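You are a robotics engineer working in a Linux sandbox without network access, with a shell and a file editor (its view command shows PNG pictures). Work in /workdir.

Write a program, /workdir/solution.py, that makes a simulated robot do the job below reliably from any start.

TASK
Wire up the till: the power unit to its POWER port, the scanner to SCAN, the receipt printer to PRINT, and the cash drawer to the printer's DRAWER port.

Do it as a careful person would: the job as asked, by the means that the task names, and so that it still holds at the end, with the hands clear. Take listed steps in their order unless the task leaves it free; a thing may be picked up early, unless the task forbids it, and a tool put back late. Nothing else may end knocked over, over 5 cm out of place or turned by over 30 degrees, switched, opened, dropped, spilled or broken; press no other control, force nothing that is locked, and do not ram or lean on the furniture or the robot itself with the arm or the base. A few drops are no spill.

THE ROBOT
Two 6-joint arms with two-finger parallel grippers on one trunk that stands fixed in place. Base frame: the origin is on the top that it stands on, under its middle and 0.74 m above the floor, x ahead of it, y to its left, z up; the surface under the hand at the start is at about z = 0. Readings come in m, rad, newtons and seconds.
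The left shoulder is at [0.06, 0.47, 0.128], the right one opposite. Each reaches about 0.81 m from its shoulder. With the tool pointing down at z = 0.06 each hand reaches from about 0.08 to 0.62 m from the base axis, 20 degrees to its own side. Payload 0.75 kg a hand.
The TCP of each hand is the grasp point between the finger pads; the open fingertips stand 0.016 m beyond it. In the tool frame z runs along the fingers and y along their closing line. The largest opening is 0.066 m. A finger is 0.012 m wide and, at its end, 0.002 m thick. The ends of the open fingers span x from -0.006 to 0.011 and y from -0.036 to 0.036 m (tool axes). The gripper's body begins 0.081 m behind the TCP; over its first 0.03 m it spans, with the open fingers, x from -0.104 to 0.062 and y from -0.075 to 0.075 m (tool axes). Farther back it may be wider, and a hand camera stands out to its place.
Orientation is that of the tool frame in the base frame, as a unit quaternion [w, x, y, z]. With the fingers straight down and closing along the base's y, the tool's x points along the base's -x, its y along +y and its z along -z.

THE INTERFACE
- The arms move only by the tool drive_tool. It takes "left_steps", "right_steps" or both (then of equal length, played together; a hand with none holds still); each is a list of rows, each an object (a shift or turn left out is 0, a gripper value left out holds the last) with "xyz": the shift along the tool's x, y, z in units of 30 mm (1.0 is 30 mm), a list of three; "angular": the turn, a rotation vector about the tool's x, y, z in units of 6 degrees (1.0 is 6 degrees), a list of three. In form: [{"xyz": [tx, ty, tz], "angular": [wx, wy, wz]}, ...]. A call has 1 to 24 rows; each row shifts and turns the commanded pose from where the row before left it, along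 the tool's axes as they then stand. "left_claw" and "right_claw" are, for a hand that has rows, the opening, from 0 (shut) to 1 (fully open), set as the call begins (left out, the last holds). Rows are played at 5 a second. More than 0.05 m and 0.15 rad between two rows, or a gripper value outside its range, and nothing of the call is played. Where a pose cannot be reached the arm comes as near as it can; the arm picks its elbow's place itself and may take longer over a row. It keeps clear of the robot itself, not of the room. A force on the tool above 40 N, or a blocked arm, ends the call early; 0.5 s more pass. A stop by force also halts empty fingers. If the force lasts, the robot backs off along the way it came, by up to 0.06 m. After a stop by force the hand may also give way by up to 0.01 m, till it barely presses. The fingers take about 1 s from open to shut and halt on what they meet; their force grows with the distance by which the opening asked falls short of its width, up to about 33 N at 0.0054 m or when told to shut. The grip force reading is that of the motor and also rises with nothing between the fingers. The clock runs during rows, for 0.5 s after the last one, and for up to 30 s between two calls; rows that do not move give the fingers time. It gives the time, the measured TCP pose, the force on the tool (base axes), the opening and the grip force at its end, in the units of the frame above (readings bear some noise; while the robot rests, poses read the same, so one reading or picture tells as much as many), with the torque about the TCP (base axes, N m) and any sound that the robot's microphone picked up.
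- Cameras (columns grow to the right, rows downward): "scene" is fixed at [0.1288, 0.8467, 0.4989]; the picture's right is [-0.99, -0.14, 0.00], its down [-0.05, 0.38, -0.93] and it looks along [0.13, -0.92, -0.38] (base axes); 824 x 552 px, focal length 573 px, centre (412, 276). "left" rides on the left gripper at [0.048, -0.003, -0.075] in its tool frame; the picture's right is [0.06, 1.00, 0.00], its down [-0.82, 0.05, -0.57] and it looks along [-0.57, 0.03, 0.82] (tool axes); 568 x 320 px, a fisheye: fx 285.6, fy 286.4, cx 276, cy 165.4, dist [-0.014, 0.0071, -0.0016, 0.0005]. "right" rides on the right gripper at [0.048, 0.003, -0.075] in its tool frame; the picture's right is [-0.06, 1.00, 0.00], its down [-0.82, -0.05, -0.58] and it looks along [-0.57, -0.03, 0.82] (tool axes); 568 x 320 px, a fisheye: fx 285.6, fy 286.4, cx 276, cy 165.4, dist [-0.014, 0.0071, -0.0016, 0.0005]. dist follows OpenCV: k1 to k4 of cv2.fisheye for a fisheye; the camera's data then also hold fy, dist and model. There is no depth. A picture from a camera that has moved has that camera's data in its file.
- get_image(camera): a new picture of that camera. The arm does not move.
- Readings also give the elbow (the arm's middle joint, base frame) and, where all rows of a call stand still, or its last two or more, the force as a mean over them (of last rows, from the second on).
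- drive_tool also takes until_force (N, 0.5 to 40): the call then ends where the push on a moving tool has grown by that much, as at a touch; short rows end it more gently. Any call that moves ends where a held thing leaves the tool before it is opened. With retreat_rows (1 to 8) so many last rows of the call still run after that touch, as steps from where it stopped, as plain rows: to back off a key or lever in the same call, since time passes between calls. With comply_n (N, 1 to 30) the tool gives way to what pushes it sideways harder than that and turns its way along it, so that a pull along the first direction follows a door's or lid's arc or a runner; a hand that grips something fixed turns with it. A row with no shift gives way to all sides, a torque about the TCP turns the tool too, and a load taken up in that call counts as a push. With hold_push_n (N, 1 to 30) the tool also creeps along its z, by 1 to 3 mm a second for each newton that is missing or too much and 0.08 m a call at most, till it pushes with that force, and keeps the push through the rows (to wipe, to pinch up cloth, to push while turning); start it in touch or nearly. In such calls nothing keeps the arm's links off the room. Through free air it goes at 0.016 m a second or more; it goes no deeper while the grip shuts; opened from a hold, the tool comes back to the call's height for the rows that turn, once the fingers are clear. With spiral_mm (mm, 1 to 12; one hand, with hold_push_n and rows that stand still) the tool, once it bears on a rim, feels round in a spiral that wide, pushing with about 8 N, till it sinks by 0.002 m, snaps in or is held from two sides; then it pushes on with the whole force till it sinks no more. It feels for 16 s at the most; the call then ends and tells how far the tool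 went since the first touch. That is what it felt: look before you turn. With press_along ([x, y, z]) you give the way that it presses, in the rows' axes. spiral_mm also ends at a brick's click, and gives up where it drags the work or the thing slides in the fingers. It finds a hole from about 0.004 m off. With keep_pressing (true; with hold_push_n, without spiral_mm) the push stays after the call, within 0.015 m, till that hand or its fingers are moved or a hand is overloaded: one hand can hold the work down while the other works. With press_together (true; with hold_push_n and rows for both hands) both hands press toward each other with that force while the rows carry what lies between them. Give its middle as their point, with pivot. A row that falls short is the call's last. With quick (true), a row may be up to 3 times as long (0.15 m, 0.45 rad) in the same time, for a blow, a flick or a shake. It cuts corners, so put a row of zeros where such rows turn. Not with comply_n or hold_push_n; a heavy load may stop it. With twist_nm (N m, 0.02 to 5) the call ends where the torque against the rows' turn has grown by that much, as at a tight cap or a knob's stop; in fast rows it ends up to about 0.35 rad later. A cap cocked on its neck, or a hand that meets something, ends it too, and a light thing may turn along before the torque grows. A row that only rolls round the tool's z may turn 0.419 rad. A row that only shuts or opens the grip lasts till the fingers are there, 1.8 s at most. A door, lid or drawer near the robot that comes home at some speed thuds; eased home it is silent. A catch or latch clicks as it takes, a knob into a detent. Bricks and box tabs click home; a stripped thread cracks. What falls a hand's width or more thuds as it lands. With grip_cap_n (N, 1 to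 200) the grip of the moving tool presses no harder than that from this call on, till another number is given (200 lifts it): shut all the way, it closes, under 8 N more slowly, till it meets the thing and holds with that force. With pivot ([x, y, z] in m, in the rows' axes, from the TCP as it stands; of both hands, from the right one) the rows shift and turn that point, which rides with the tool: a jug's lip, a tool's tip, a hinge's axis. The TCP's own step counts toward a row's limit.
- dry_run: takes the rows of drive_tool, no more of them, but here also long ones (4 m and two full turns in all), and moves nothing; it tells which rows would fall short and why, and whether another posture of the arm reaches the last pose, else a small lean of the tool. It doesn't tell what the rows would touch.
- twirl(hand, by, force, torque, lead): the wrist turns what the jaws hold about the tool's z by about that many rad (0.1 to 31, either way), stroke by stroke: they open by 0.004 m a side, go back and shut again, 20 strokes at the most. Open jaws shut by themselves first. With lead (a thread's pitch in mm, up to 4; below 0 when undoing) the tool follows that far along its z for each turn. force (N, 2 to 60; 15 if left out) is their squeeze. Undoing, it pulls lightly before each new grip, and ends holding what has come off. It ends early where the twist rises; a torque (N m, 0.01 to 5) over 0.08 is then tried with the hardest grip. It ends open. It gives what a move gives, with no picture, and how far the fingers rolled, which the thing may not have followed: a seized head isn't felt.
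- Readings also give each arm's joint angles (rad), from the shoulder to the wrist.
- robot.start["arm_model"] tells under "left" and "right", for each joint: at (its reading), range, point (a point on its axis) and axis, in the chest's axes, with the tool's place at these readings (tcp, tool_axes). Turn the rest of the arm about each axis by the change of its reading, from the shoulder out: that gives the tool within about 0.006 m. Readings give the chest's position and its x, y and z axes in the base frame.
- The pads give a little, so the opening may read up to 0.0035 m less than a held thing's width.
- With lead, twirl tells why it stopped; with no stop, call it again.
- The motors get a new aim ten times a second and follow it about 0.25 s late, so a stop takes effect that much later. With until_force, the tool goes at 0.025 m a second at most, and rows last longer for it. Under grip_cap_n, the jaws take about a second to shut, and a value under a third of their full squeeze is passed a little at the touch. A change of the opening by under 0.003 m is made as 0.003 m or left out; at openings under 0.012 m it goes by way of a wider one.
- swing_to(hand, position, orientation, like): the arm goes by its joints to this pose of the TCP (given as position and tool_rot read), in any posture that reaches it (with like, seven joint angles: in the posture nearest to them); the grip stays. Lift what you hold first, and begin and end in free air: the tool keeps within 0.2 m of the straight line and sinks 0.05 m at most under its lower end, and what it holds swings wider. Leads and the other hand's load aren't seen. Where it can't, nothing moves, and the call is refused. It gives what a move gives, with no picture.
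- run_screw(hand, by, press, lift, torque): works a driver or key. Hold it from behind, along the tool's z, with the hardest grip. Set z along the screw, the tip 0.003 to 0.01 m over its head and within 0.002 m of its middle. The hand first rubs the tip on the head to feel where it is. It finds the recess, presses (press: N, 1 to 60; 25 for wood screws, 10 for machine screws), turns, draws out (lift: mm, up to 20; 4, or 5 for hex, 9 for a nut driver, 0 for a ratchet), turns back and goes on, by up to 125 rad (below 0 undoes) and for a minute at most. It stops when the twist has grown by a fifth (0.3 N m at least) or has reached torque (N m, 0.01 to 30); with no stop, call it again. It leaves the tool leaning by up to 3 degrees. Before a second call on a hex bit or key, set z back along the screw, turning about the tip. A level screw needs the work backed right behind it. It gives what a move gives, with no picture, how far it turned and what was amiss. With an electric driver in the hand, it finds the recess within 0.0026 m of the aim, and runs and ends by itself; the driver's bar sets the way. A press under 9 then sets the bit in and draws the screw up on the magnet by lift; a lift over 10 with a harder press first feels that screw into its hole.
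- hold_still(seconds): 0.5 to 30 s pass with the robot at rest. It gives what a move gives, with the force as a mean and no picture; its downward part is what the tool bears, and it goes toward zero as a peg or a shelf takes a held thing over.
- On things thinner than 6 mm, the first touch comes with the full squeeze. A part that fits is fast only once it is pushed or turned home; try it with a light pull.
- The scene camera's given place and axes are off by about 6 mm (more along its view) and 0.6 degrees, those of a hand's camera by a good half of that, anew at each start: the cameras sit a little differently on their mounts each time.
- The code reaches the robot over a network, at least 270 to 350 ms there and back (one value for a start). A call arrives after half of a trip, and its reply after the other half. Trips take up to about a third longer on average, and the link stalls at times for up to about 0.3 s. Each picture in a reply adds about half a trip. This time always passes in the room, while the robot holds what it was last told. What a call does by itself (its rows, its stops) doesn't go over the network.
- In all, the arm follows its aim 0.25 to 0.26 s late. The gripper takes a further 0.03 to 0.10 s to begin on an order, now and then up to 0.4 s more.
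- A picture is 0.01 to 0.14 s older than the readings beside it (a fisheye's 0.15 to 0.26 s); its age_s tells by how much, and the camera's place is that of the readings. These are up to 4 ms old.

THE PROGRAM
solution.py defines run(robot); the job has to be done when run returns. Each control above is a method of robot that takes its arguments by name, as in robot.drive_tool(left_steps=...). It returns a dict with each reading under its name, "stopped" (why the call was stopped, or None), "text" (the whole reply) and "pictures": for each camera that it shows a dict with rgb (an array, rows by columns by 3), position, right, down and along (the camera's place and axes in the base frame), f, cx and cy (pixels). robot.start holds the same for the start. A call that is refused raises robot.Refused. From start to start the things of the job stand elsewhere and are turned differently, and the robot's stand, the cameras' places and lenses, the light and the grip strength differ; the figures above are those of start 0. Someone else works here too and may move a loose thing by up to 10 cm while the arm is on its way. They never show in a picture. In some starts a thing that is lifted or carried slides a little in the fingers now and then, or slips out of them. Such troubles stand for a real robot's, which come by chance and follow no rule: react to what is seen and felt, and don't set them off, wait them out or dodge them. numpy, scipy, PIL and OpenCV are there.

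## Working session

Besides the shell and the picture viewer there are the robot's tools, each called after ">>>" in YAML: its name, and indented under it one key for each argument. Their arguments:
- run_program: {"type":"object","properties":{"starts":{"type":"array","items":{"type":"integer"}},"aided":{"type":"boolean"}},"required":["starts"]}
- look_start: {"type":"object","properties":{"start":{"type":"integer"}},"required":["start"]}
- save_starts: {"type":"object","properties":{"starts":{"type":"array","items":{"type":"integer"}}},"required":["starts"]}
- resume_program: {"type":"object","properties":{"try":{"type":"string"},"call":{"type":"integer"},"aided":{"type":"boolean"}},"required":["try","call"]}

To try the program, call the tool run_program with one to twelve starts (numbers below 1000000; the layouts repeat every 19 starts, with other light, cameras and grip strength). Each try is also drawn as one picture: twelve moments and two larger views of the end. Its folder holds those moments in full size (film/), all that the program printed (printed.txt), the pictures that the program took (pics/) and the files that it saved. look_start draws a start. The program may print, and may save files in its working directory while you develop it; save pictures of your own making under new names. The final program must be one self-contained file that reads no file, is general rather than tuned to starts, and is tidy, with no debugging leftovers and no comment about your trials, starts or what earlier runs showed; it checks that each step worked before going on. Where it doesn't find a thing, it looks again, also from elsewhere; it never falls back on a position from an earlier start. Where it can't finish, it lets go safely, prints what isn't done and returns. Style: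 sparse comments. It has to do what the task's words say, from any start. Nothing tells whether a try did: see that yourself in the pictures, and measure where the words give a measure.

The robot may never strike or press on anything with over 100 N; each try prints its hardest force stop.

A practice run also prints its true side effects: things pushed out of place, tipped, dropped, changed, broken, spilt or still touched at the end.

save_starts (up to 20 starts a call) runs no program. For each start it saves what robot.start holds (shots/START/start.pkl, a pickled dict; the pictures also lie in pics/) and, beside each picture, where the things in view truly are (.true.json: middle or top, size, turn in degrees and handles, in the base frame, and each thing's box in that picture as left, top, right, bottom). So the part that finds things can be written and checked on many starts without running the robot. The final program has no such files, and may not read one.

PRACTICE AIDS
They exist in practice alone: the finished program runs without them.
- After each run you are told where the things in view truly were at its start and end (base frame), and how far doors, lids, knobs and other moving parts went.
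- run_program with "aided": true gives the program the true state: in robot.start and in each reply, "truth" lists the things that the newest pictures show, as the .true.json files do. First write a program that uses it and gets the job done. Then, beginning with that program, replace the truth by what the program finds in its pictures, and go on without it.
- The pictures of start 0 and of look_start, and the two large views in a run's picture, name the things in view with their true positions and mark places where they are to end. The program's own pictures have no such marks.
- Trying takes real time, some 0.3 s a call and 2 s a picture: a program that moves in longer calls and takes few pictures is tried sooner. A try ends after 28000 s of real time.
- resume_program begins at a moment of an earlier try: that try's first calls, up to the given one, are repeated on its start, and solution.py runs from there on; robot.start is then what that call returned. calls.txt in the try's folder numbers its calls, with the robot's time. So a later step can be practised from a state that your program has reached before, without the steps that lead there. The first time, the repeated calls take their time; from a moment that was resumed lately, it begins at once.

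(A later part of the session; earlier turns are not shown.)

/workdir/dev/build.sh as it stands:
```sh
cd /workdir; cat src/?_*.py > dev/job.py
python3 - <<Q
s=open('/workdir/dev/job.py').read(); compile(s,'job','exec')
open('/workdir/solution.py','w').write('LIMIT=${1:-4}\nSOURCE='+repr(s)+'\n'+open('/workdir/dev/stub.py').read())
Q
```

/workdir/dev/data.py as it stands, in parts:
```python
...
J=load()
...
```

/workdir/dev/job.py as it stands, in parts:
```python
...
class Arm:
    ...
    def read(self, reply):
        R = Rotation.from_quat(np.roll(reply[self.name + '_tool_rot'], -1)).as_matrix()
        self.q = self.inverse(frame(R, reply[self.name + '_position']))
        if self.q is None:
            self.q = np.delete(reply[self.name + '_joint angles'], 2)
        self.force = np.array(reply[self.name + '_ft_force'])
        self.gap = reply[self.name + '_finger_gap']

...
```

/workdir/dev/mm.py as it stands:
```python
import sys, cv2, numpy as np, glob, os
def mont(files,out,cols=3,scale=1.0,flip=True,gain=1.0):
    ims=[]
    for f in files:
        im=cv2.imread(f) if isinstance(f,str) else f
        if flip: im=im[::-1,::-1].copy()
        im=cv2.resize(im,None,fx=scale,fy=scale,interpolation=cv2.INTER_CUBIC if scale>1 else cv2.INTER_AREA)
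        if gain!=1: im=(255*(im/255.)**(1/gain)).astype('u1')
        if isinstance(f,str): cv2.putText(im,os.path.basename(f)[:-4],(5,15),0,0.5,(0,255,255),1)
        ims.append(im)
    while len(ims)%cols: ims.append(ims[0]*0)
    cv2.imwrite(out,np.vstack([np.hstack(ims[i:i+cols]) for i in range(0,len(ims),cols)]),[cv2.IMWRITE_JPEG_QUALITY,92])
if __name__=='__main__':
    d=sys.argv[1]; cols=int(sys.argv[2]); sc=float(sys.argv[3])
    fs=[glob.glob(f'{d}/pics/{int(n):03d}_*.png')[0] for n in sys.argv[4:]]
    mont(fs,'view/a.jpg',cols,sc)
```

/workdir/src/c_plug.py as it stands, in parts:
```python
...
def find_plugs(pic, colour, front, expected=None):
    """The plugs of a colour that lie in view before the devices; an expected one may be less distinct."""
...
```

```bash
cd /workdir; sed -n 1,330p src/f_job.py
```

```text
# ---------------------------------------------------------------- the job
LEADS = (('red', 'OUT', 'POWER'), ('blue', 'SCANNER', 'SCAN'), ('black', 'PRINTER', 'PRINT'), ('yellow', 'LOCK', 'DRAWER'))
PINCH = np.array([0.004, 0, 0.011])
TETHER = 0.38
SLIDES = [frame(rot(1, pitch), (x, 0, 0)) for x in (0, 0.005, -0.005) for pitch in (0, 0.25, -0.25)]
HOME = {colour: length + 0.001 for colour, length in TIP.items()}


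def grasp_pose(plug, along, skew, tilt, lean, gap, height):
    """The tool pinching a lying plug `along` from its middle, with the fingertips `height` over its underside."""
    M = tool_pose(0, 0, 0, heading(plug) + skew, tilt, lean)
    lowest = apply(M, [(0.0105, side * (gap / 2 + 0.001), 0.016) for side in (1, -1)])[:, 2].min()
    place = apply(plug, (along, 0, 0))
    z = max(place[2] - LYING, 0) + height - lowest
    M[:3, 3] = *(place - apply(M, PINCH))[:2], z
    return M


def squared(held):
    """A plug's pose in the tool once the pads have lined it up."""
    x = held[:3, 0] * [1, 0, 1]
    x /= norm(x)
    return frame(np.c_[x, (0, 1, 0), np.cross(x, (0, 1, 0))], held[:3, 3] * [1, 0, 1])


class Job(Rig):

    def __init__(self, robot):
        super().__init__(robot)
        self.pictures = []
        self.failures = []
        self.random = np.random.default_rng(0)

    def seat(self, port, colour, depth=None):
        """The pose of a plug whose tip is `depth` inside a port, or fully home."""
        return self.port(port) @ shift((HOME[colour] if depth is None else depth) - TIP[colour] - BODY[0] / 2)

    # ---- finding

    def scan(self, arm, colour, expected=None):
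        """Takes a picture and returns the loose plugs of a colour in it."""
        pic = self.look(arm)
        for port, each in self.seated.items():
            pic['free'] &= 1 - silhouette(pic, self.seat(port, each), 1.25 * BOX)
        self.pictures.append(pic)
        return find_plugs(pic, colour, self.row[0, 3] - 0.003, expected)

    def search(self, colour, y, wanted):
        """Looks over the counter, beginning round y, until so many loose plugs of a colour are seen."""
        front, plugs = self.row[0, 3], []
        views = [(front - 0.10, y, 0.22, 0), (front - 0.2, y, 0.22, 0), (front - 0.10, y - 0.15, 0.2, 0),
                 (front - 0.10, y + 0.15, 0.2, 0), (0.1, y, 0.22, 0)]
        views += [(x, across, 0.17, yaw) for across in sorted(np.arange(-0.4, 0.45, 0.16), key=lambda v: abs(v - y))
                  for x, yaw in ((front - 0.08, 90 * np.sign(-across)), (0.16, 0), (front - 0.06, 0))]
        for x, across, z, yaw in views:
            across = np.clip(across, -0.36, 0.36) + self.random.uniform(-0.01, 0.01)
            arms = self.arms if across > 0 else self.arms[::-1]
            arm = next((a for a in arms for tilt, drop in ((0, 0), (0, 0.06), (15, 0.08))
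                        if self.travel(a, tool_pose(x, across, z - drop, yaw, tilt))), None)
            if arm:
                for M in self.scan(arm, colour):
                    plugs = [P for P in plugs if norm(P[:3, 3] - M[:3, 3]) > 0.016] + [M]
            if len(plugs) >= wanted:
                break
        return plugs

    def inspect(self, arm, colour, plug):
        """Looks at a plug from close above and returns its pose."""
        for tilt, turn, distance in sorted(itertools.product((0, 15, 30), (0, 20, -20, 45, -45, 90, -90), (0.09, 0.12)),
                                           key=lambda v: v[0] / 15 + abs(v[1]) / 25 + v[2] * 20):
            if self.travel(arm, tool_pose(*plug[:3, 3], heading(plug) + turn, tilt) @ shift(z=-distance)):
                break
        else:
            raise Trouble('no close look at the plug')
        found = min(self.scan(arm, colour, plug), key=lambda M: norm(M[:3, 3] - plug[:3, 3]), default=None)
        if found is None or norm(found[:3, 3] - plug[:3, 3]) > 0.13:
            raise Trouble('the plug is not where it was seen')
        return found

    def crowding(self, plug, colour):
        """A function that tells how much of some points is covered by leads other than this plug."""
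        layers = []
        for pic in self.pictures[-4:]:
            own = silhouette(pic, plug, 1.15 * BOX, BOX * (1, 0.5, 0.6) - (0.028, 0, 0.001))
            nose = silhouette(pic, plug, BOX * (0.6, 1, 0.9) + (0.023, 0, 0))
            cover = [lead_cover(pic, c) * (1 - (own * (c == colour) | nose * (c in (colour, 'black')))) for c in TIP]
            layers.append((pic, inv(pic['camera']), np.max(cover, 0)))

        def covered(points):
            result = np.full(len(points), 0.1)
            for pic, to_camera, cover in layers:
                uv = project(pic, apply(to_camera, points))[None]
                seen = sample(pic['free'], uv, cv2.INTER_NEAREST)[0] > 0
                result[seen] = sample(cover, uv)[0, seen]
            return result.mean()

        return covered

    # ---- planning

    def port_path(self, arm, colour, port, held):
        """The arm's joints in front of a port and at it, if it can put a plug in that it holds so."""
        path = [arm.joints_for(self.seat(port, colour, depth) @ inv(held)) for depth in (-0.022, HOME[colour])]
        if all(q is not None for q in path) and self.is_clear(arm, path, 0.028, 0.0025, 0.005):
            return path
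        return None

    def carry_legs(self, arm, start, end):
        """The legs of a low move between two tool poses that keeps off the devices, or None."""
        a, b = tool_numbers(start), tool_numbers(end)
        ways = itertools.product((0.06, 0.09, 0.04, 0.12, 0.02), (0.02, 0.045, 0.07), (0.5, 0, 1))
        asked = 0
        for back, rise, late in sorted(ways, key=lambda way: abs(way[0] - 0.07) + 2 * way[1] + 0.05 * abs(way[2] - 0.5)):
            x, z = self.row[0, 3] - back, max(a[2], b[2]) + rise
            over_a, over_b = np.r_[min(a[0], x), a[1], z, a[3:]], np.r_[min(b[0], x), b[1], z, b[3:]]
            turn = [] if late == 0.5 else [np.r_[over_b[:3], a[3:]] if late else np.r_[over_a[:3], b[3:]]]
            stops, legs = [a, over_a, *turn, over_b, b], []
            for A, B in zip(stops, stops[1:]):
                legs.append(arm.line(tool_pose(*A), tool_pose(*B), 0.014))
                if not self.is_clear(arm, legs[-1], 0.018, 0 if A is a else 0.004 if B is b else 0.01, -0.002):
                    break
            else:
                if self.accepts(arm, sum(legs, [])):
                    return legs
                asked += 1
                if asked == 4:
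                    break
        return None

    def grasps(self, arm, colour, plug, port, covered=None):
        """Ways to take a plug, best first: (cost, tool pose, opening). With no port, just to move it."""
        alongs = (-0.003, 0.001, -0.008) if port else (-0.003, 0.007, -0.009, -0.021)
        tilts = (32, 24, 40, 16) if port else (20, 35, 5, -15)
        skews = (0, 12, -12, 24, -24) + (() if port else (38, -38, 52, -52))
        choices = []
        for along, skew in itertools.product(alongs, skews):
            if abs(skew) > 45 and along > -0.015:
                continue
            width = 0.027 + 0.0003 * abs(skew) - 0.008 * (along < -0.015)
            beside = between = 0
            if covered:
                x, y = (v.ravel() for v in np.meshgrid(np.linspace(-0.009, 0.007, 9), np.linspace(-1, 1, 9)))
                M = plug @ frame(rot(2, np.radians(skew)), (along, 0, 0))
                between = covered(apply(M, np.c_[1.5 * x + 0.004, 0.007 * y, 0 * x + 0.008]))
                beside = max(covered(apply(M, np.c_[x, side * (width / 2 + 0.005 * y), 0 * x - 0.003])) for side in (1, -1))
            for tilt, lean in itertools.product(tilts, (0, 8, -8, 16, -16, 24, -24)):
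                M = grasp_pose(plug, along, skew, tilt, lean, width, 0.0042 if beside > 0.1 else 0.002)
                cost = abs(along - alongs[0]) * 120 + abs(skew) / 14 + abs(lean) / 8 + abs(tilt - tilts[0]) / 12 + 5 * beside + 40 * between
                cost += sum(2 / (1 + (norm(to_vector(inv(F) @ M) / np.repeat((0.008, 0.2), 3))) ** 2) for F in self.failures)
                choices.append((cost, M, width))
        for cost, M, width in sorted(choices, key=lambda choice: choice[0]):
            path = [arm.joints_for(P) for P in (M @ shift(z=-0.045), M @ shift(z=-0.02), M, shift(z=0.03) @ M)]
            if any(q is None for q in path) or not self.is_clear(arm, path, width, 0.004, -1):
                continue
            if port:
                goal = self.port_path(arm, colour, port, squared(inv(M) @ plug))
                if goal is None or abs(goal[0][5] - path[2][5]) > 3.6:
                    continue
                path += goal
            yield cost, M, width, path

    def best_grasp(self, arm, colour, plug, port, covered=None):
        """The best grasp that the arm can get to and go on from: (cost, tool pose, opening)."""
        for cost, M, width, path in itertools.islice(self.grasps(arm, colour, plug, port, covered), 60):
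            if not self.accepts(arm, path) or not self.route(arm, M @ shift(z=-0.045), width):
                continue
            end = self.seat(port, colour, -0.022) @ inv(squared(inv(M) @ plug)) if port else shift(-0.02, 0, 0.02) @ M
            if self.carry_legs(arm, shift(z=0.02) @ M, end):
                return cost, M, width
        return np.inf, None, None

    # ---- handling

    def grip(self, arm, plug, grasp):
        """Goes down from above a plug and closes the fingers on it."""
        self.glide(arm, grasp @ shift(z=-0.024))
        self.glide(arm, grasp @ shift(z=-0.009))
        for _ in range(2):
            self.creep(arm, (grasp - arm.tool())[:3, 3])
            note('descent', (arm.tool() - grasp)[:3, 3] * 1000, arm.force)
            if arm.tool()[2, 3] - grasp[2, 3] < 0.001:
                break
        if norm((arm.tool() - grasp)[:3, 3]) > 0.005:
            raise Trouble('the fingers did not get down')
        self.pictures = []
        arm.held = squared(inv(arm.tool()) @ plug)
        self.play(arm, [], 0, rest=5)
        note('gap', arm.gap)
        if arm.gap < 0.003:
            raise Trouble('the fingers missed the plug')

    def pick(self, arm, colour, plug, grasp, width):
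        """Takes a lying plug and lifts it a little."""
        if not self.travel(arm, grasp @ shift(z=-0.045), width):
            raise Trouble('no way to the plug')
        seen, share = fit_lying(self.look(arm), colour, plug)
        moved = to_vector(inv(plug) @ seen)
        note('hover', moved * 1000, share)
        if share < 0.3 or norm(moved[:2]) > 0.007 or abs(moved[5]) > 0.2:
            raise Trouble('the plug has moved')
        self.failures.append(grasp)
        self.grip(arm, seen, shift(*(seen - plug)[:2, 3]) @ grasp)
        self.glide(arm, shift(z=0.02) @ arm.tool())

    def refit_held(self, arm, colour, pic):
        """Measures how the plug sits in the fingers, where it may have slid. Returns how much of its outline fits."""
        if arm.gap < 0.012:
            raise Trouble('the plug has slipped')
        eye = arm.camera_in_tool()
        guess = inv(eye) @ arm.held
        M, count, _ = fit_outline(pic, guess, (0.001, 0.001, 0.001, 0.01, 0.02, 0.004), plug_outline, colour, (6, 4, 2, 2))
        fits = [fit_outline(pic, guess @ slide, (0.003, 0.001, 0.002, 0.03, 0.08, 0.01), plug_outline, colour, (10, 6, 3, 2, 2))
                for slide in SLIDES]
        slid = max(fits, key=lambda fit: fit[1] - 1000 * norm((fit[0] - guess)[:3, 3]))
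        note('held', False, arm.gap, 'wide', to_vector(inv(guess) @ slid[0]) * 1000, *slid[1:], 'near', to_vector(inv(guess) @ M) * 1000, count, 0)
        if slid[1] >= count + 9:
            M, count, _ = slid
            note('slid', to_vector(inv(guess) @ M) * 1000, count)
        if count >= 15:
            arm.held = eye @ M
        return count

    def check_hold(self, arm, colour):
        """Makes sure that the fingers hold the plug and no other lead with it."""
        pic = self.look(arm)
        count = self.refit_held(arm, colour, pic)
        between = silhouette(pic, pic['camera'] @ inv(arm.camera_in_tool()) @ arm.held, BOX * (0.8, 0.8, 0.8)) & pic['free']
        foreign = np.max([lead_cover(pic, c) for c in TIP if c != colour], 0)[between > 0].sum() / (between.sum() + 1)
        note('hold', count, foreign, arm.gap)
        if count < 17 or foreign > 0.06 or arm.gap > 0.0175:
            raise Trouble('the fingers do not hold the plug alone and squarely')

    def carry(self, arm, goal):
        """Brings the held plug to the pose `goal`."""
        legs = self.carry_legs(arm, arm.tool(arm.aim), goal @ inv(arm.held))
        if legs is None:
            raise Trouble('no way to carry the plug')
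        for leg in legs:
            self.play(arm, leg, rest=0)
            if arm.gap < 0.003:
                raise Trouble('the plug has slipped out')

    def let_go(self, arm):
        """Sets down what the hand holds, opens it and draws it back."""
        if arm.held is not None and arm.gap > 0.003:
            tip = apply(arm.tool() @ arm.held, (0.03, 0, 0))
            if tip[0] > self.row[0, 3] - 0.015:
                self.glide(arm, shift(self.row[0, 3] - 0.02 - tip[0]) @ arm.tool())
            lowest = min(apply(arm.tool() @ arm.held, HULL)[:, 2].min(), self.clearance(arm, arm.q, arm.gap)[1])
            self.glide(arm, shift(z=0.002 - lowest) @ arm.tool())
        self.release(arm)

    def release(self, arm):
        arm.held = None
        self.pictures = []
        self.play(arm, [], 0.027, rest=3)
        for away in (arm.tool() @ shift(z=-0.045), shift(z=0.04) @ arm.tool(), shift(-0.02, 0, 0.02) @ arm.tool()):
            path = arm.line(arm.tool(), away, 0.012)
            if self.is_clear(arm, path, 0.027, min(0.003, self.clearance(arm, arm.q, 0.027)[0] - 0.001), -1):
                return self.play(arm, path)

    def tip_pose(self, arm, colour, port):
        """Sees where the held plug's tip is, in the port's frame."""
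        pic = self.look(arm)
        self.refit_held(arm, colour, pic)
        camera = inv(self.row) @ pic['camera']
        fit = locate_camera(pic, camera, 6, (0.002, 0.005))
        if fit:
            note('face', to_vector(inv(camera) @ fit[0]) * 1000, fit[2])
            camera = fit[0]
        return inv(self.port(port)) @ self.row @ camera @ inv(arm.camera_in_tool()) @ arm.held @ shift(BODY[0] / 2 + TIP[colour])

    def tracker(self, arm, colour, port):
        """Looks at the held plug and returns a function that gives its tip's pose from the joint readings."""
        in_tool = inv(arm.tool()) @ self.port(port) @ self.tip_pose(arm, colour, port)
        return lambda: inv(self.port(port)) @ arm.tool() @ in_tool

    def align(self, arm, colour, port, offset):
        """Brings the tip just before the hole and returns its tracker."""
        for depth in (-0.012, -0.005):
            tip = self.tracker(arm, colour, port)
            note('tip', to_vector(tip()) * 1000)
            move = self.port(port) @ shift(depth, *offset) @ inv(self.port(port) @ tip())
            self.glide(arm, move @ arm.tool(), step=0.003)
        tip = self.tracker(arm, colour, port)
        for attempt in range(6):
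            note('tip', to_vector(tip()) * 1000)
            miss = np.r_[-0.001, offset] - tip()[:3, 3]
            if miss[0] < 0.002 and norm(miss[1:]) < 0.0007 + 0.0001 * attempt:
                break
            self.creep(arm, miss * (1, 0.7, 0.7), 0.02 * (miss[0] < 1.5 * norm(miss[1:])))
        return tip

    def press(self, arm, colour, port, tip):
        """Pushes the plug along the port's axis, harder step by step, till it snaps in. Returns whether it is in."""
        aim, q, first = arm.aim, arm.q, tip()
        axes, rates = self.port(port)[:3, :3], arm.rates(arm.q)
        lever = (self.port(port) @ first - arm.tool())[:3, 3]
        load = rates.T @ np.r_[axes[:, 0], np.cross(lever, axes[:, 0])] / STIFFNESS
        roll, yaw = (np.linalg.solve(rates, np.r_[np.cross(lever, w), w]) for w in np.radians(axes.T[::2]))
        rocking = np.repeat([roll + yaw, -roll - yaw, yaw - roll, roll - yaw], 2, 0)
        # The shoulder gives way, and the arm counts as blocked if it lags by more.
        most = min(28, 0.118 / abs(load).max())
        depths, side, self.snapped = [first[0, 3]], np.zeros(3), False
        for force, rock in ((0, 0), (6, 0), (11, 0), (16, 0), (20, 0.7), (24, 1), (28, 1.5), (28, 2), (28, 2), (36, 2)):
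            force = min(force, most * max(1, force / 28))
            reach = max(depths[-1], 0.004) - depths[0]
            goal = aim + np.linalg.solve(rates, np.r_[axes @ (side + (reach, 0, 0)), 0, 0, 0]) + force * load
            aims = [(arm.aim + goal) / 2] + (list(goal + rock * rocking) if rock else []) + [goal]
            try:
                self.play(arm, aims)
            except Trouble:
                note('stop', force, tip()[:3, 3] * 1000, self.snapped)
                return self.snapped or tip()[0, 3] > 0.006
            now = tip()[:3, 3]
            note('press', force, now * 1000, arm.force, self.snapped)
            depths.append(now[0])
            if force < 1:
                first[1:3, 3] = now[1:]
            else:
                side[1:] -= 0.7 * (now - first[:3, 3])[1:]
            missed = (force > 10 and now[0] < 0.0033) or (force > 15 and now[0] < min(0.0055, depths[1] + 0.0012))
            if self.snapped or missed or -arm.force @ axes[:, 0] > 32 or now[0] > HOME[colour] + 0.004:
                break
        self.play(arm, list(np.linspace(arm.aim, arm.q + aim - q, 3)[1:]))
        return self.snapped or depths[-1] > 0.006

    def insert(self, arm, colour, port):
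        """Puts the held plug into a port and lets go of it."""
        self.check_hold(arm, colour)
```

```bash
cd /workdir; sed -n 331,800p src/f_job.py
```

```text
        self.carry(arm, self.seat(port, colour, -0.022))
        for offset in np.array([(0, 0), (0, 0), (0, 1.5), (0, -1.5)]) / 1000:
            tip = self.align(arm, colour, port, offset)
            if self.press(arm, colour, port, tip):
                return self.release(arm)
            self.glide(arm, shift(-0.022 - tip()[0, 3]) @ arm.tool())
        raise Trouble('the plug did not find the hole')

    def look_at_port(self, arm, colour, port):
        """Sees from above how far the plug in a port is short of home; None if there is no plug."""
        seat = self.seat(port, colour)
        for back, tilt in ((0.012, 12), (0.03, 25), (0.04, 35)):
            if self.travel(arm, shift(-back) @ tool_pose(*seat[:3, 3], 0, tilt) @ shift(z=-0.055), 0.04):
                pic = self.look(arm)
                fit = locate_camera(pic, inv(self.row) @ pic['camera'], 6, (0.002, 0.005))
                camera = self.row @ fit[0] if fit else pic['camera']
                fits = [fit_outline(pic, inv(camera) @ seat @ shift(-out), (0.003, 0.001, 0.0005, 0.01, 0.03, 0.03),
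                                    plug_outline, colour, (6, 4, 3, 2)) for out in (0, 0.004, 0.008)]
                M, count, share = max(fits, key=lambda fit: fit[1])
                note('home', port, to_vector(inv(seat) @ camera @ M) * 1000, count, share)
                if share > 0.45:
                    return -(inv(seat) @ camera @ M)[0, 3]
        return None

    def confirm(self, arm, colour, port):
        """Makes sure that the plug in a port is home; if it is not, takes it afresh and pushes again."""
        self.seated.pop(port, None)
        for attempt in range(5):
            short = self.look_at_port(arm, colour, port)
            if short is None:
                break
            if short < 0.0014 + 0.0003 * attempt:
                self.seated[port] = colour
                return
            plug = self.seat(port, colour) @ shift(-short)
            grasp = grasp_pose(plug, -0.003, 0, 32, 0, 0.027, 0.002)
            arms = sorted(self.arms, key=lambda a: abs(a.shoulder[1] - plug[1, 3]) + 0.04 * (a is arm))
            arm = next((a for a in arms if self.travel(a, grasp @ shift(z=-0.045), 0.027)), None)
            if arm is None:
                break
            self.grip(arm, plug, grasp)
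            if attempt < 4:
                self.press(arm, colour, port, self.tracker(arm, colour, port))
                self.release(arm)
        raise Trouble(f'no plug is home in {port}')

    def move_aside(self, arm, colour, plug, port, stuck=None):
        """Lays a plug down where it can be taken for its port, pulling a `stuck` other end along. Returns the place."""
        covered = self.crowding(plug, colour)
        cost, grasp, width = self.best_grasp(arm, colour, plug, None, covered)
        if grasp is None:
            return None
        held = squared(inv(grasp) @ plug)
        anchors = [self.seat(p, c)[:3, 3] for p, c in self.seated.items() if c == colour]
        patch = np.array([(x, y, -0.004) for x in np.linspace(-0.025, 0.03, 12) for y in np.linspace(-0.024, 0.024, 13)])
        spots = []
        turns = np.array((0, 25, -25, -50, -90)) * np.sign(heading(plug))
        for x, y, turn in itertools.product(np.arange(-0.09, 0.16, 0.03), np.arange(-0.18, 0.19, 0.03), turns):
            spot = frame(rot(2, np.radians(heading(plug) + turn)), (plug[0, 3] + x, plug[1, 3] + y, LYING))
            if np.hypot(x, y) > 0.04 and spot[0, 3] < self.row[0, 3] - 0.07 and all(norm(spot[:3, 3] - a) < TETHER for a in anchors):
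                slack = 0 if stuck is None else max(0, norm((plug - stuck)[:2, 3]) + 0.08 - norm((spot - stuck)[:2, 3]))
                spots.append((10 * np.hypot(x, y) + abs(turn) / 40 + 25 * covered(apply(spot, patch)) + 100 * slack, spot))
        for _, spot in sorted(spots, key=lambda s: s[0]):
            q = arm.joints_for(spot @ inv(held))
            if (q is not None and self.is_clear(arm, [q], width, 0.008, -1) and self.is_handy(colour, spot, port)
                    and self.carry_legs(arm, shift(z=0.02) @ grasp, shift(z=0.012) @ spot @ inv(held))):
                note('aside', spot[:3, 3], heading(spot), cost)
                self.pick(arm, colour, plug, grasp, width)
                self.carry(arm, shift(z=0.012) @ spot)
                self.let_go(arm)
                return spot
        return None

    def is_handy(self, colour, plug, port):
        """Whether an arm could take a plug lying so with a plain grasp and put it into the port."""
        for arm, tilt in itertools.product(self.arms, (32, 24)):
            grasp = grasp_pose(plug, -0.003, 0, tilt, 0, 0.027, 0.002)
            q = arm.joints_for(grasp)
            if q is not None and np.all(self.clearance(arm, q, 0.027) > (0.008, -1, 0.045)):
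                if self.port_path(arm, colour, port, squared(inv(grasp) @ plug)):
                    return True
        return False

    def connect_end(self, colour, ports, hint):
        """One attempt at one loose end of a lead. Returns the plug's new pose if it was only moved."""
        ports = sorted(ports, key=lambda p: -PORTS[p][0])
        y = np.mean([self.port(p)[1, 3] for p in ports])
        plugs = [hint] if hint is not None and len(ports) == 1 else self.search(colour, y, len(ports))
        if not plugs:
            raise Trouble(f'no loose {colour} plug was found')
        plugs.sort(key=lambda M: -M[1, 3])
        if len(plugs) >= len(ports) == 2:
            pairs = [(plugs[0], ports[0]), (plugs[-1], ports[1])]
        else:
            pairs = [(M, ports[0 if heading(M) > 0 else -1]) for M in plugs]
        options, stuck = [], None
        for plug, port in pairs:
            covered, costs = self.crowding(plug, colour), []
            # A lead that is pushed rather than pulled can roll its other plug over.
            pushed = max(norm((M - plug)[:2, 3]) - norm((M - self.port(port))[:2, 3]) for M, _ in pairs)
            for arm in self.arms:
                cost = next(self.grasps(arm, colour, plug, port, covered), (np.inf,))[0]
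                if cost > 6:
                    cost = min(cost, 6 + next(self.grasps(arm, colour, plug, None, covered), (np.inf,))[0])
                costs.append(cost)
                reach = norm(plug[:3, 3] - arm.shoulder) + 4 * abs(self.port(port)[1, 3] - arm.shoulder[1])
                options.append((cost + 2 * reach + 25 * max(pushed, 0), arm, plug, port))
            if min(costs) > 20 and len(pairs) == 2:
                stuck = plug
        note('options', [(round(c, 1), a.name[0], M[:2, 3].round(3).tolist(), round(heading(M)), p) for c, a, M, p in options])
        _, arm, plug, port = min(options, key=lambda option: option[0] + 100 * (option[2] is stuck))
        plug = self.inspect(arm, colour, plug)
        cost, grasp, width = self.best_grasp(arm, colour, plug, port, self.crowding(plug, colour))
        note('grasp', colour, port, arm.name, plug[:3, 3] * 1000, heading(plug), cost, None if grasp is None else tool_numbers(grasp)[3:])
        if cost > 7 or stuck is not None:
            spot = self.move_aside(arm, colour, plug, port, stuck)
            if spot is not None:
                return spot
        if grasp is None:
            raise Trouble('the plug cannot be taken')
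        self.pick(arm, colour, plug, grasp, width)
        try:
            self.insert(arm, colour, port)
        except Trouble as trouble:
            note('TROUBLE', trouble)
            self.recover()
        self.confirm(arm, colour, port)
        self.failures = []

    def connect(self, colour, *ports):
        hint = None
        for _ in range(12):
            missing = [p for p in ports if p not in self.seated]
            if not missing:
                return
            try:
                hint = self.connect_end(colour, missing, hint)
            except Trouble as trouble:
                note('TROUBLE', trouble)
                hint = None
                self.recover()

    def recover(self):
        for arm in self.arms:
            if arm.held is not None or arm.tool()[2, 3] < 0.045:
                for step in (self.let_go, self.release):
                    try:
                        step(arm)
                        break
                    except Trouble:
                        continue

    def check_all(self):
        """Looks at every plug once more; those that have come out count as loose again."""
        for port in [port for port in PORTS if port in self.seated]:
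            try:
                self.confirm(self.left if self.port(port)[1, 3] > 0.04 else self.right, self.seated[port], port)
            except Trouble as trouble:
                note('TROUBLE', trouble)
                self.recover()


def run(robot):
    job = Job(robot)
    try:
        for arm in (job.right, job.left):
            job.calibrate(arm)
        note('calib', job.row[:3, 3] * 1000, [(a.errors * 1000).round() for a in job.arms], [a.eye for a in job.arms])
        for _ in range(3):
            for lead in LEADS:
                job.connect(*lead)
            job.check_all()
            if len(job.seated) == len(PORTS):
                break
    except Trouble as trouble:
        print('Stopped:', trouble)
    for arm in job.arms:
        try:
            job.park(arm)
        except Trouble as trouble:
            print(f'The {arm.name} arm is not parked: {trouble}')
    missing = [port for _, *ports in LEADS for port in ports if port not in job.seated]
    print('Not plugged in: ' + ', '.join(missing) if missing else 'All four leads are plugged in.')
```

```bash
cd /workdir/dev; cat cv.py; echo ------; cat data.py; echo ------; cat stub.py; echo -----; cat resume.py; echo ----; cat nt.sh; echo ---; cat pv.py; echo ---; cat hook.py; df -h /workdir | tail -1; nproc
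```

```text
"""cv.py run:call:colour ... : cover map round the plug nearest the picture's middle."""
from data import *
from mm import mont
ims=[]
for a in sys.argv[1:]:
    run,i,col=a.split(':'); i=int(i); run=run if '_' in run else '017_start'+run; job,L=job_at(run,i); pic=job.pictures[-1]
    plug=min(J.find_plugs(pic,col,job.row[0,3]),key=lambda M:J.norm(M[:3,3]-pic['camera'][:3,3])); cov=job.crowding(plug,col); arm=getattr(job,L['states'][i]['arm'])
    cover=cov.__closure__[0].cell_contents[-1][2]; pic=dict(pic); b=pic['balanced'].copy(); b[...,1]+=120*cover*(np.indices(cover.shape).sum(0)%2); pic['balanced']=b
    im=draw(pic,[(plug,(255,0,255))],2,plug[:3,3],80); g=next(job.grasps(arm,col,plug,None,cov),(99,))
    cv2.putText(im,a+' %.1f'%g[0],(2,14),0,.5,(0,255,255),1); ims.append(im)
mont(ims,'../view/a.jpg',5,1,flip=False)
------
import sys,os,pickle,glob; sys.path.insert(0,'/workdir/dev')
from replay import *
import hook,cv2
J=load()
def states(run):
    L=pickle.load(open(f'/workdir/runs/{run}/log.pkl','rb'))
    if 'states' not in L:
        from log import Log
        t=open(f'/workdir/runs/{run}/solution.py').read(); G0={}; exec(t[:t.index('\nimport sys,time')],G0)
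        G={'note':lambda *a:None}; exec(G0['SOURCE'],G); R=Log(Replay(run)); hook.attach(G,lambda:R)
        try: G['run'](R)
        except End as e: print('end',e)
        L['states']=R.states; pickle.dump(L,open(f'/workdir/runs/{run}/log.pkl','wb'))
    return L
def picture(L,i):
    s=L['states'][i]; r=L['calls'][i-1][2]; pic=dict(r['pictures'][s['arm']]); pic.update(camera=s['camera'],q=s['q'])
    pic['gray']=pic['rgb'][...,:2].astype('f4').mean(-1); pic['free']=1-J.finger_mask(pic,s['eye'],s['gap'])
    w=s['white'] if s['white'] is not None else np.percentile(pic['rgb'],85,axis=(0,1))
    pic['balanced']=J.blur(pic['rgb']*(170/w).astype('f4'),0.6); pic['truth']=r.get('truth'); return pic,s
def draw(pic,Ms,scale=3,centre=None,half=70):
    im=np.clip(pic['balanced'][...,::-1],0,255).astype('u1'); im=(255*(im/255)**.6).astype('u1'); im=cv2.resize(im,None,fx=scale,fy=scale,interpolation=cv2.INTER_CUBIC)
    for M,c in Ms:
        _,uv,_=J.plug_outline(pic,J.inv(pic['camera'])@M)
        for p in uv: cv2.circle(im,tuple(((p+.5)*scale).astype(int).tolist()),1,c,-1)
    if centre is not None:
        u=(J.project(pic,J.apply(J.inv(pic['camera']),centre))+.5)*scale
        im=cv2.getRectSubPix(im,(2*half*scale,2*half*scale),tuple(map(float,u)))
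    return im[::-1,::-1].copy()
class Fake:
    class Refused(Exception): pass
    def __init__(s,st): s.start=st
    def dry_run(s,**k): return {'text':''}
def job_at(run,call):
    L=states(run); job=J.Job(Fake(L['start']))
    r=next(c[2] for c in L['calls'][:call][::-1] if c[0]=='drive_tool')
    for a in job.arms: a.read(r); a.aim=a.q.copy()
    for i,s in L['states'].items():
        if i>call: break
        a=getattr(job,s['arm']); a.errors=s['errors']; a.held=s['held']; job.row=s['row']; job.seated=s['seated']
        if s['held'] is not None: job.pictures=[]
        elif s['caller']=='scan': job.pictures.append(picture(L,i)[0])
    return job,L
------
import sys,time,traceback; sys.path.insert(0,'/workdir/dev')
from log import Log
import numpy as np
np.set_printoptions(suppress=True,precision=1,linewidth=200,legacy='1.25')
R=None; N=[0]
class Abort(BaseException): pass
def note(*a):
    s=f'[{len(R.calls)}] '+' '.join(('%.4g'%x if isinstance(x,float) else str(x)) for x in a); R.notes.append(s)
    if a[0]=='TROUBLE':
        print(s[:90]); N[0]+=1
        if N[0]>=LIMIT: raise Abort()
_G={'note':note}
exec(compile(SOURCE,'job','exec'),_G)
import hook; hook.attach(_G,lambda:R)
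def run(robot):
    global R; R=Log(robot); t=time.process_time(); t0=time.time(); N[0]=0
    try: _G['run'](R)
    except Abort: print('aborted')
    finally:
        R.save(); open('notes.txt','w').write('\n'.join(R.notes)+'\n'); print('cpu',round(time.process_time()-t),'real',round(time.time()-t0))
-----
from data import *
import st
def resumed(robot,run,call):
    job,L=job_at(run,call); job.robot=robot
    for i,a,P,r in st.aims(L):
        if i>call: break
        arm=getattr(job,a.name); arm.aim=a.q.copy() if r['stopped'] else a.inverse(P[-1])
    for i,s in L['states'].items():
        if i<=call and s['white'] is not None: job.whites[getattr(job,s['arm'])]=s['white']
    return job
----
# nt.sh RUN from to [exclude pattern]
awk -v a=$2 -v b=$3 '{n=substr($1,2)+0; if(n>=a&&n<=b)print}' /workdir/runs/$1/notes.txt | grep -v "learn\|calib\|${4:-face\|held}" | sed 's/  */ /g' | cut -c1-${5:-170}
---
"""pv.py RUN cols scale call..."""
import sys,glob,pickle,cv2,numpy as np; sys.path.insert(0,'/workdir/dev')
from mm import mont
L=pickle.load(open(f'/workdir/runs/{sys.argv[1]}/log.pkl','rb')); ims=[]
for a in sys.argv[4:]:
    lo,hi=(a.split('-')*2)[:2]
    for i in range(int(lo),int(hi)+1):
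        if i<=len(L['calls']) and L['calls'][i-1][0]=='get_image':
            for nm,p in L['calls'][i-1][2]['pictures'].items():
                im=p['rgb'][::-1,::-1,::-1].copy(); cv2.putText(im,f'{i} {nm}',(5,15),0,.55,(0,255,255),1); ims.append(im)
mont(ims,'/workdir/view/a.jpg',int(sys.argv[2]),float(sys.argv[3]),flip=False)
---
import numpy as np
def attach(G,get):
    look=G['Rig'].look
    def wrapped(self,arm):
        pic=look(self,arm); R=get()
        R.states[len(R.calls)]=dict(arm=arm.name,q=pic['q'],camera=pic['camera'],gap=arm.gap,eye=arm.camera_in_tool(),row=self.row.copy(),white=self.whites.get(arm),
            held=None if arm.held is None else arm.held.copy(),errors=arm.errors.copy(),mount=arm.mount,seated=dict(self.seated),caller=__import__('sys')._getframe(1).f_code.co_name)
        return pic
    G['Rig'].look=wrapped
/dev/vda        252G  2.3G   79G   3% /
2
```

```bash
cd /workdir && sh dev/build.sh 6 && cd dev && sed -i "s/job,L=job_at(run,i); pic/job,L=job_at(run,i); i=max(k for k in L['states'] if k<=i); pic/" cv.py && python3 cv.py 44:366:yellow 44:424:yellow 44:440:yellow 44:387:yellow 43:382:yellow 45:261:black 45:226:black 45:71:red 38:344:yellow 41:332:yellow
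```

```text
Traceback (most recent call last):
  File "/workdir/dev/cv.py", line 7, in <module>
    plug=min(J.find_plugs(pic,col,job.row[0,3]),key=lambda M:J.norm(M[:3,3]-pic['camera'][:3,3])); cov=job.crowding(plug,col); arm=getattr(job,L['states'][i]['arm'])
ValueError: min() iterable argument is empty
```

```bash
cd /workdir/dev && python3 - <<'E'
s=open('cv.py').read()
s=s.replace("    plug=min(J.find_plugs(pic,col,job.row[0,3]),key","    found=J.find_plugs(pic,col,job.row[0,3])\n    if not found: print('none',a,i,L['states'][i]['caller']); continue\n    plug=min(found,key")
open('cv.py','w').write(s)
E
python3 cv.py 44:366:yellow 44:424:yellow 44:440:yellow 44:387:yellow 43:382:yellow 45:261:black 45:226:black 45:71:red 38:344:yellow 41:332:yellow
```

```text
none 45:261:black 261 scan
none 41:332:yellow 329 scan
```

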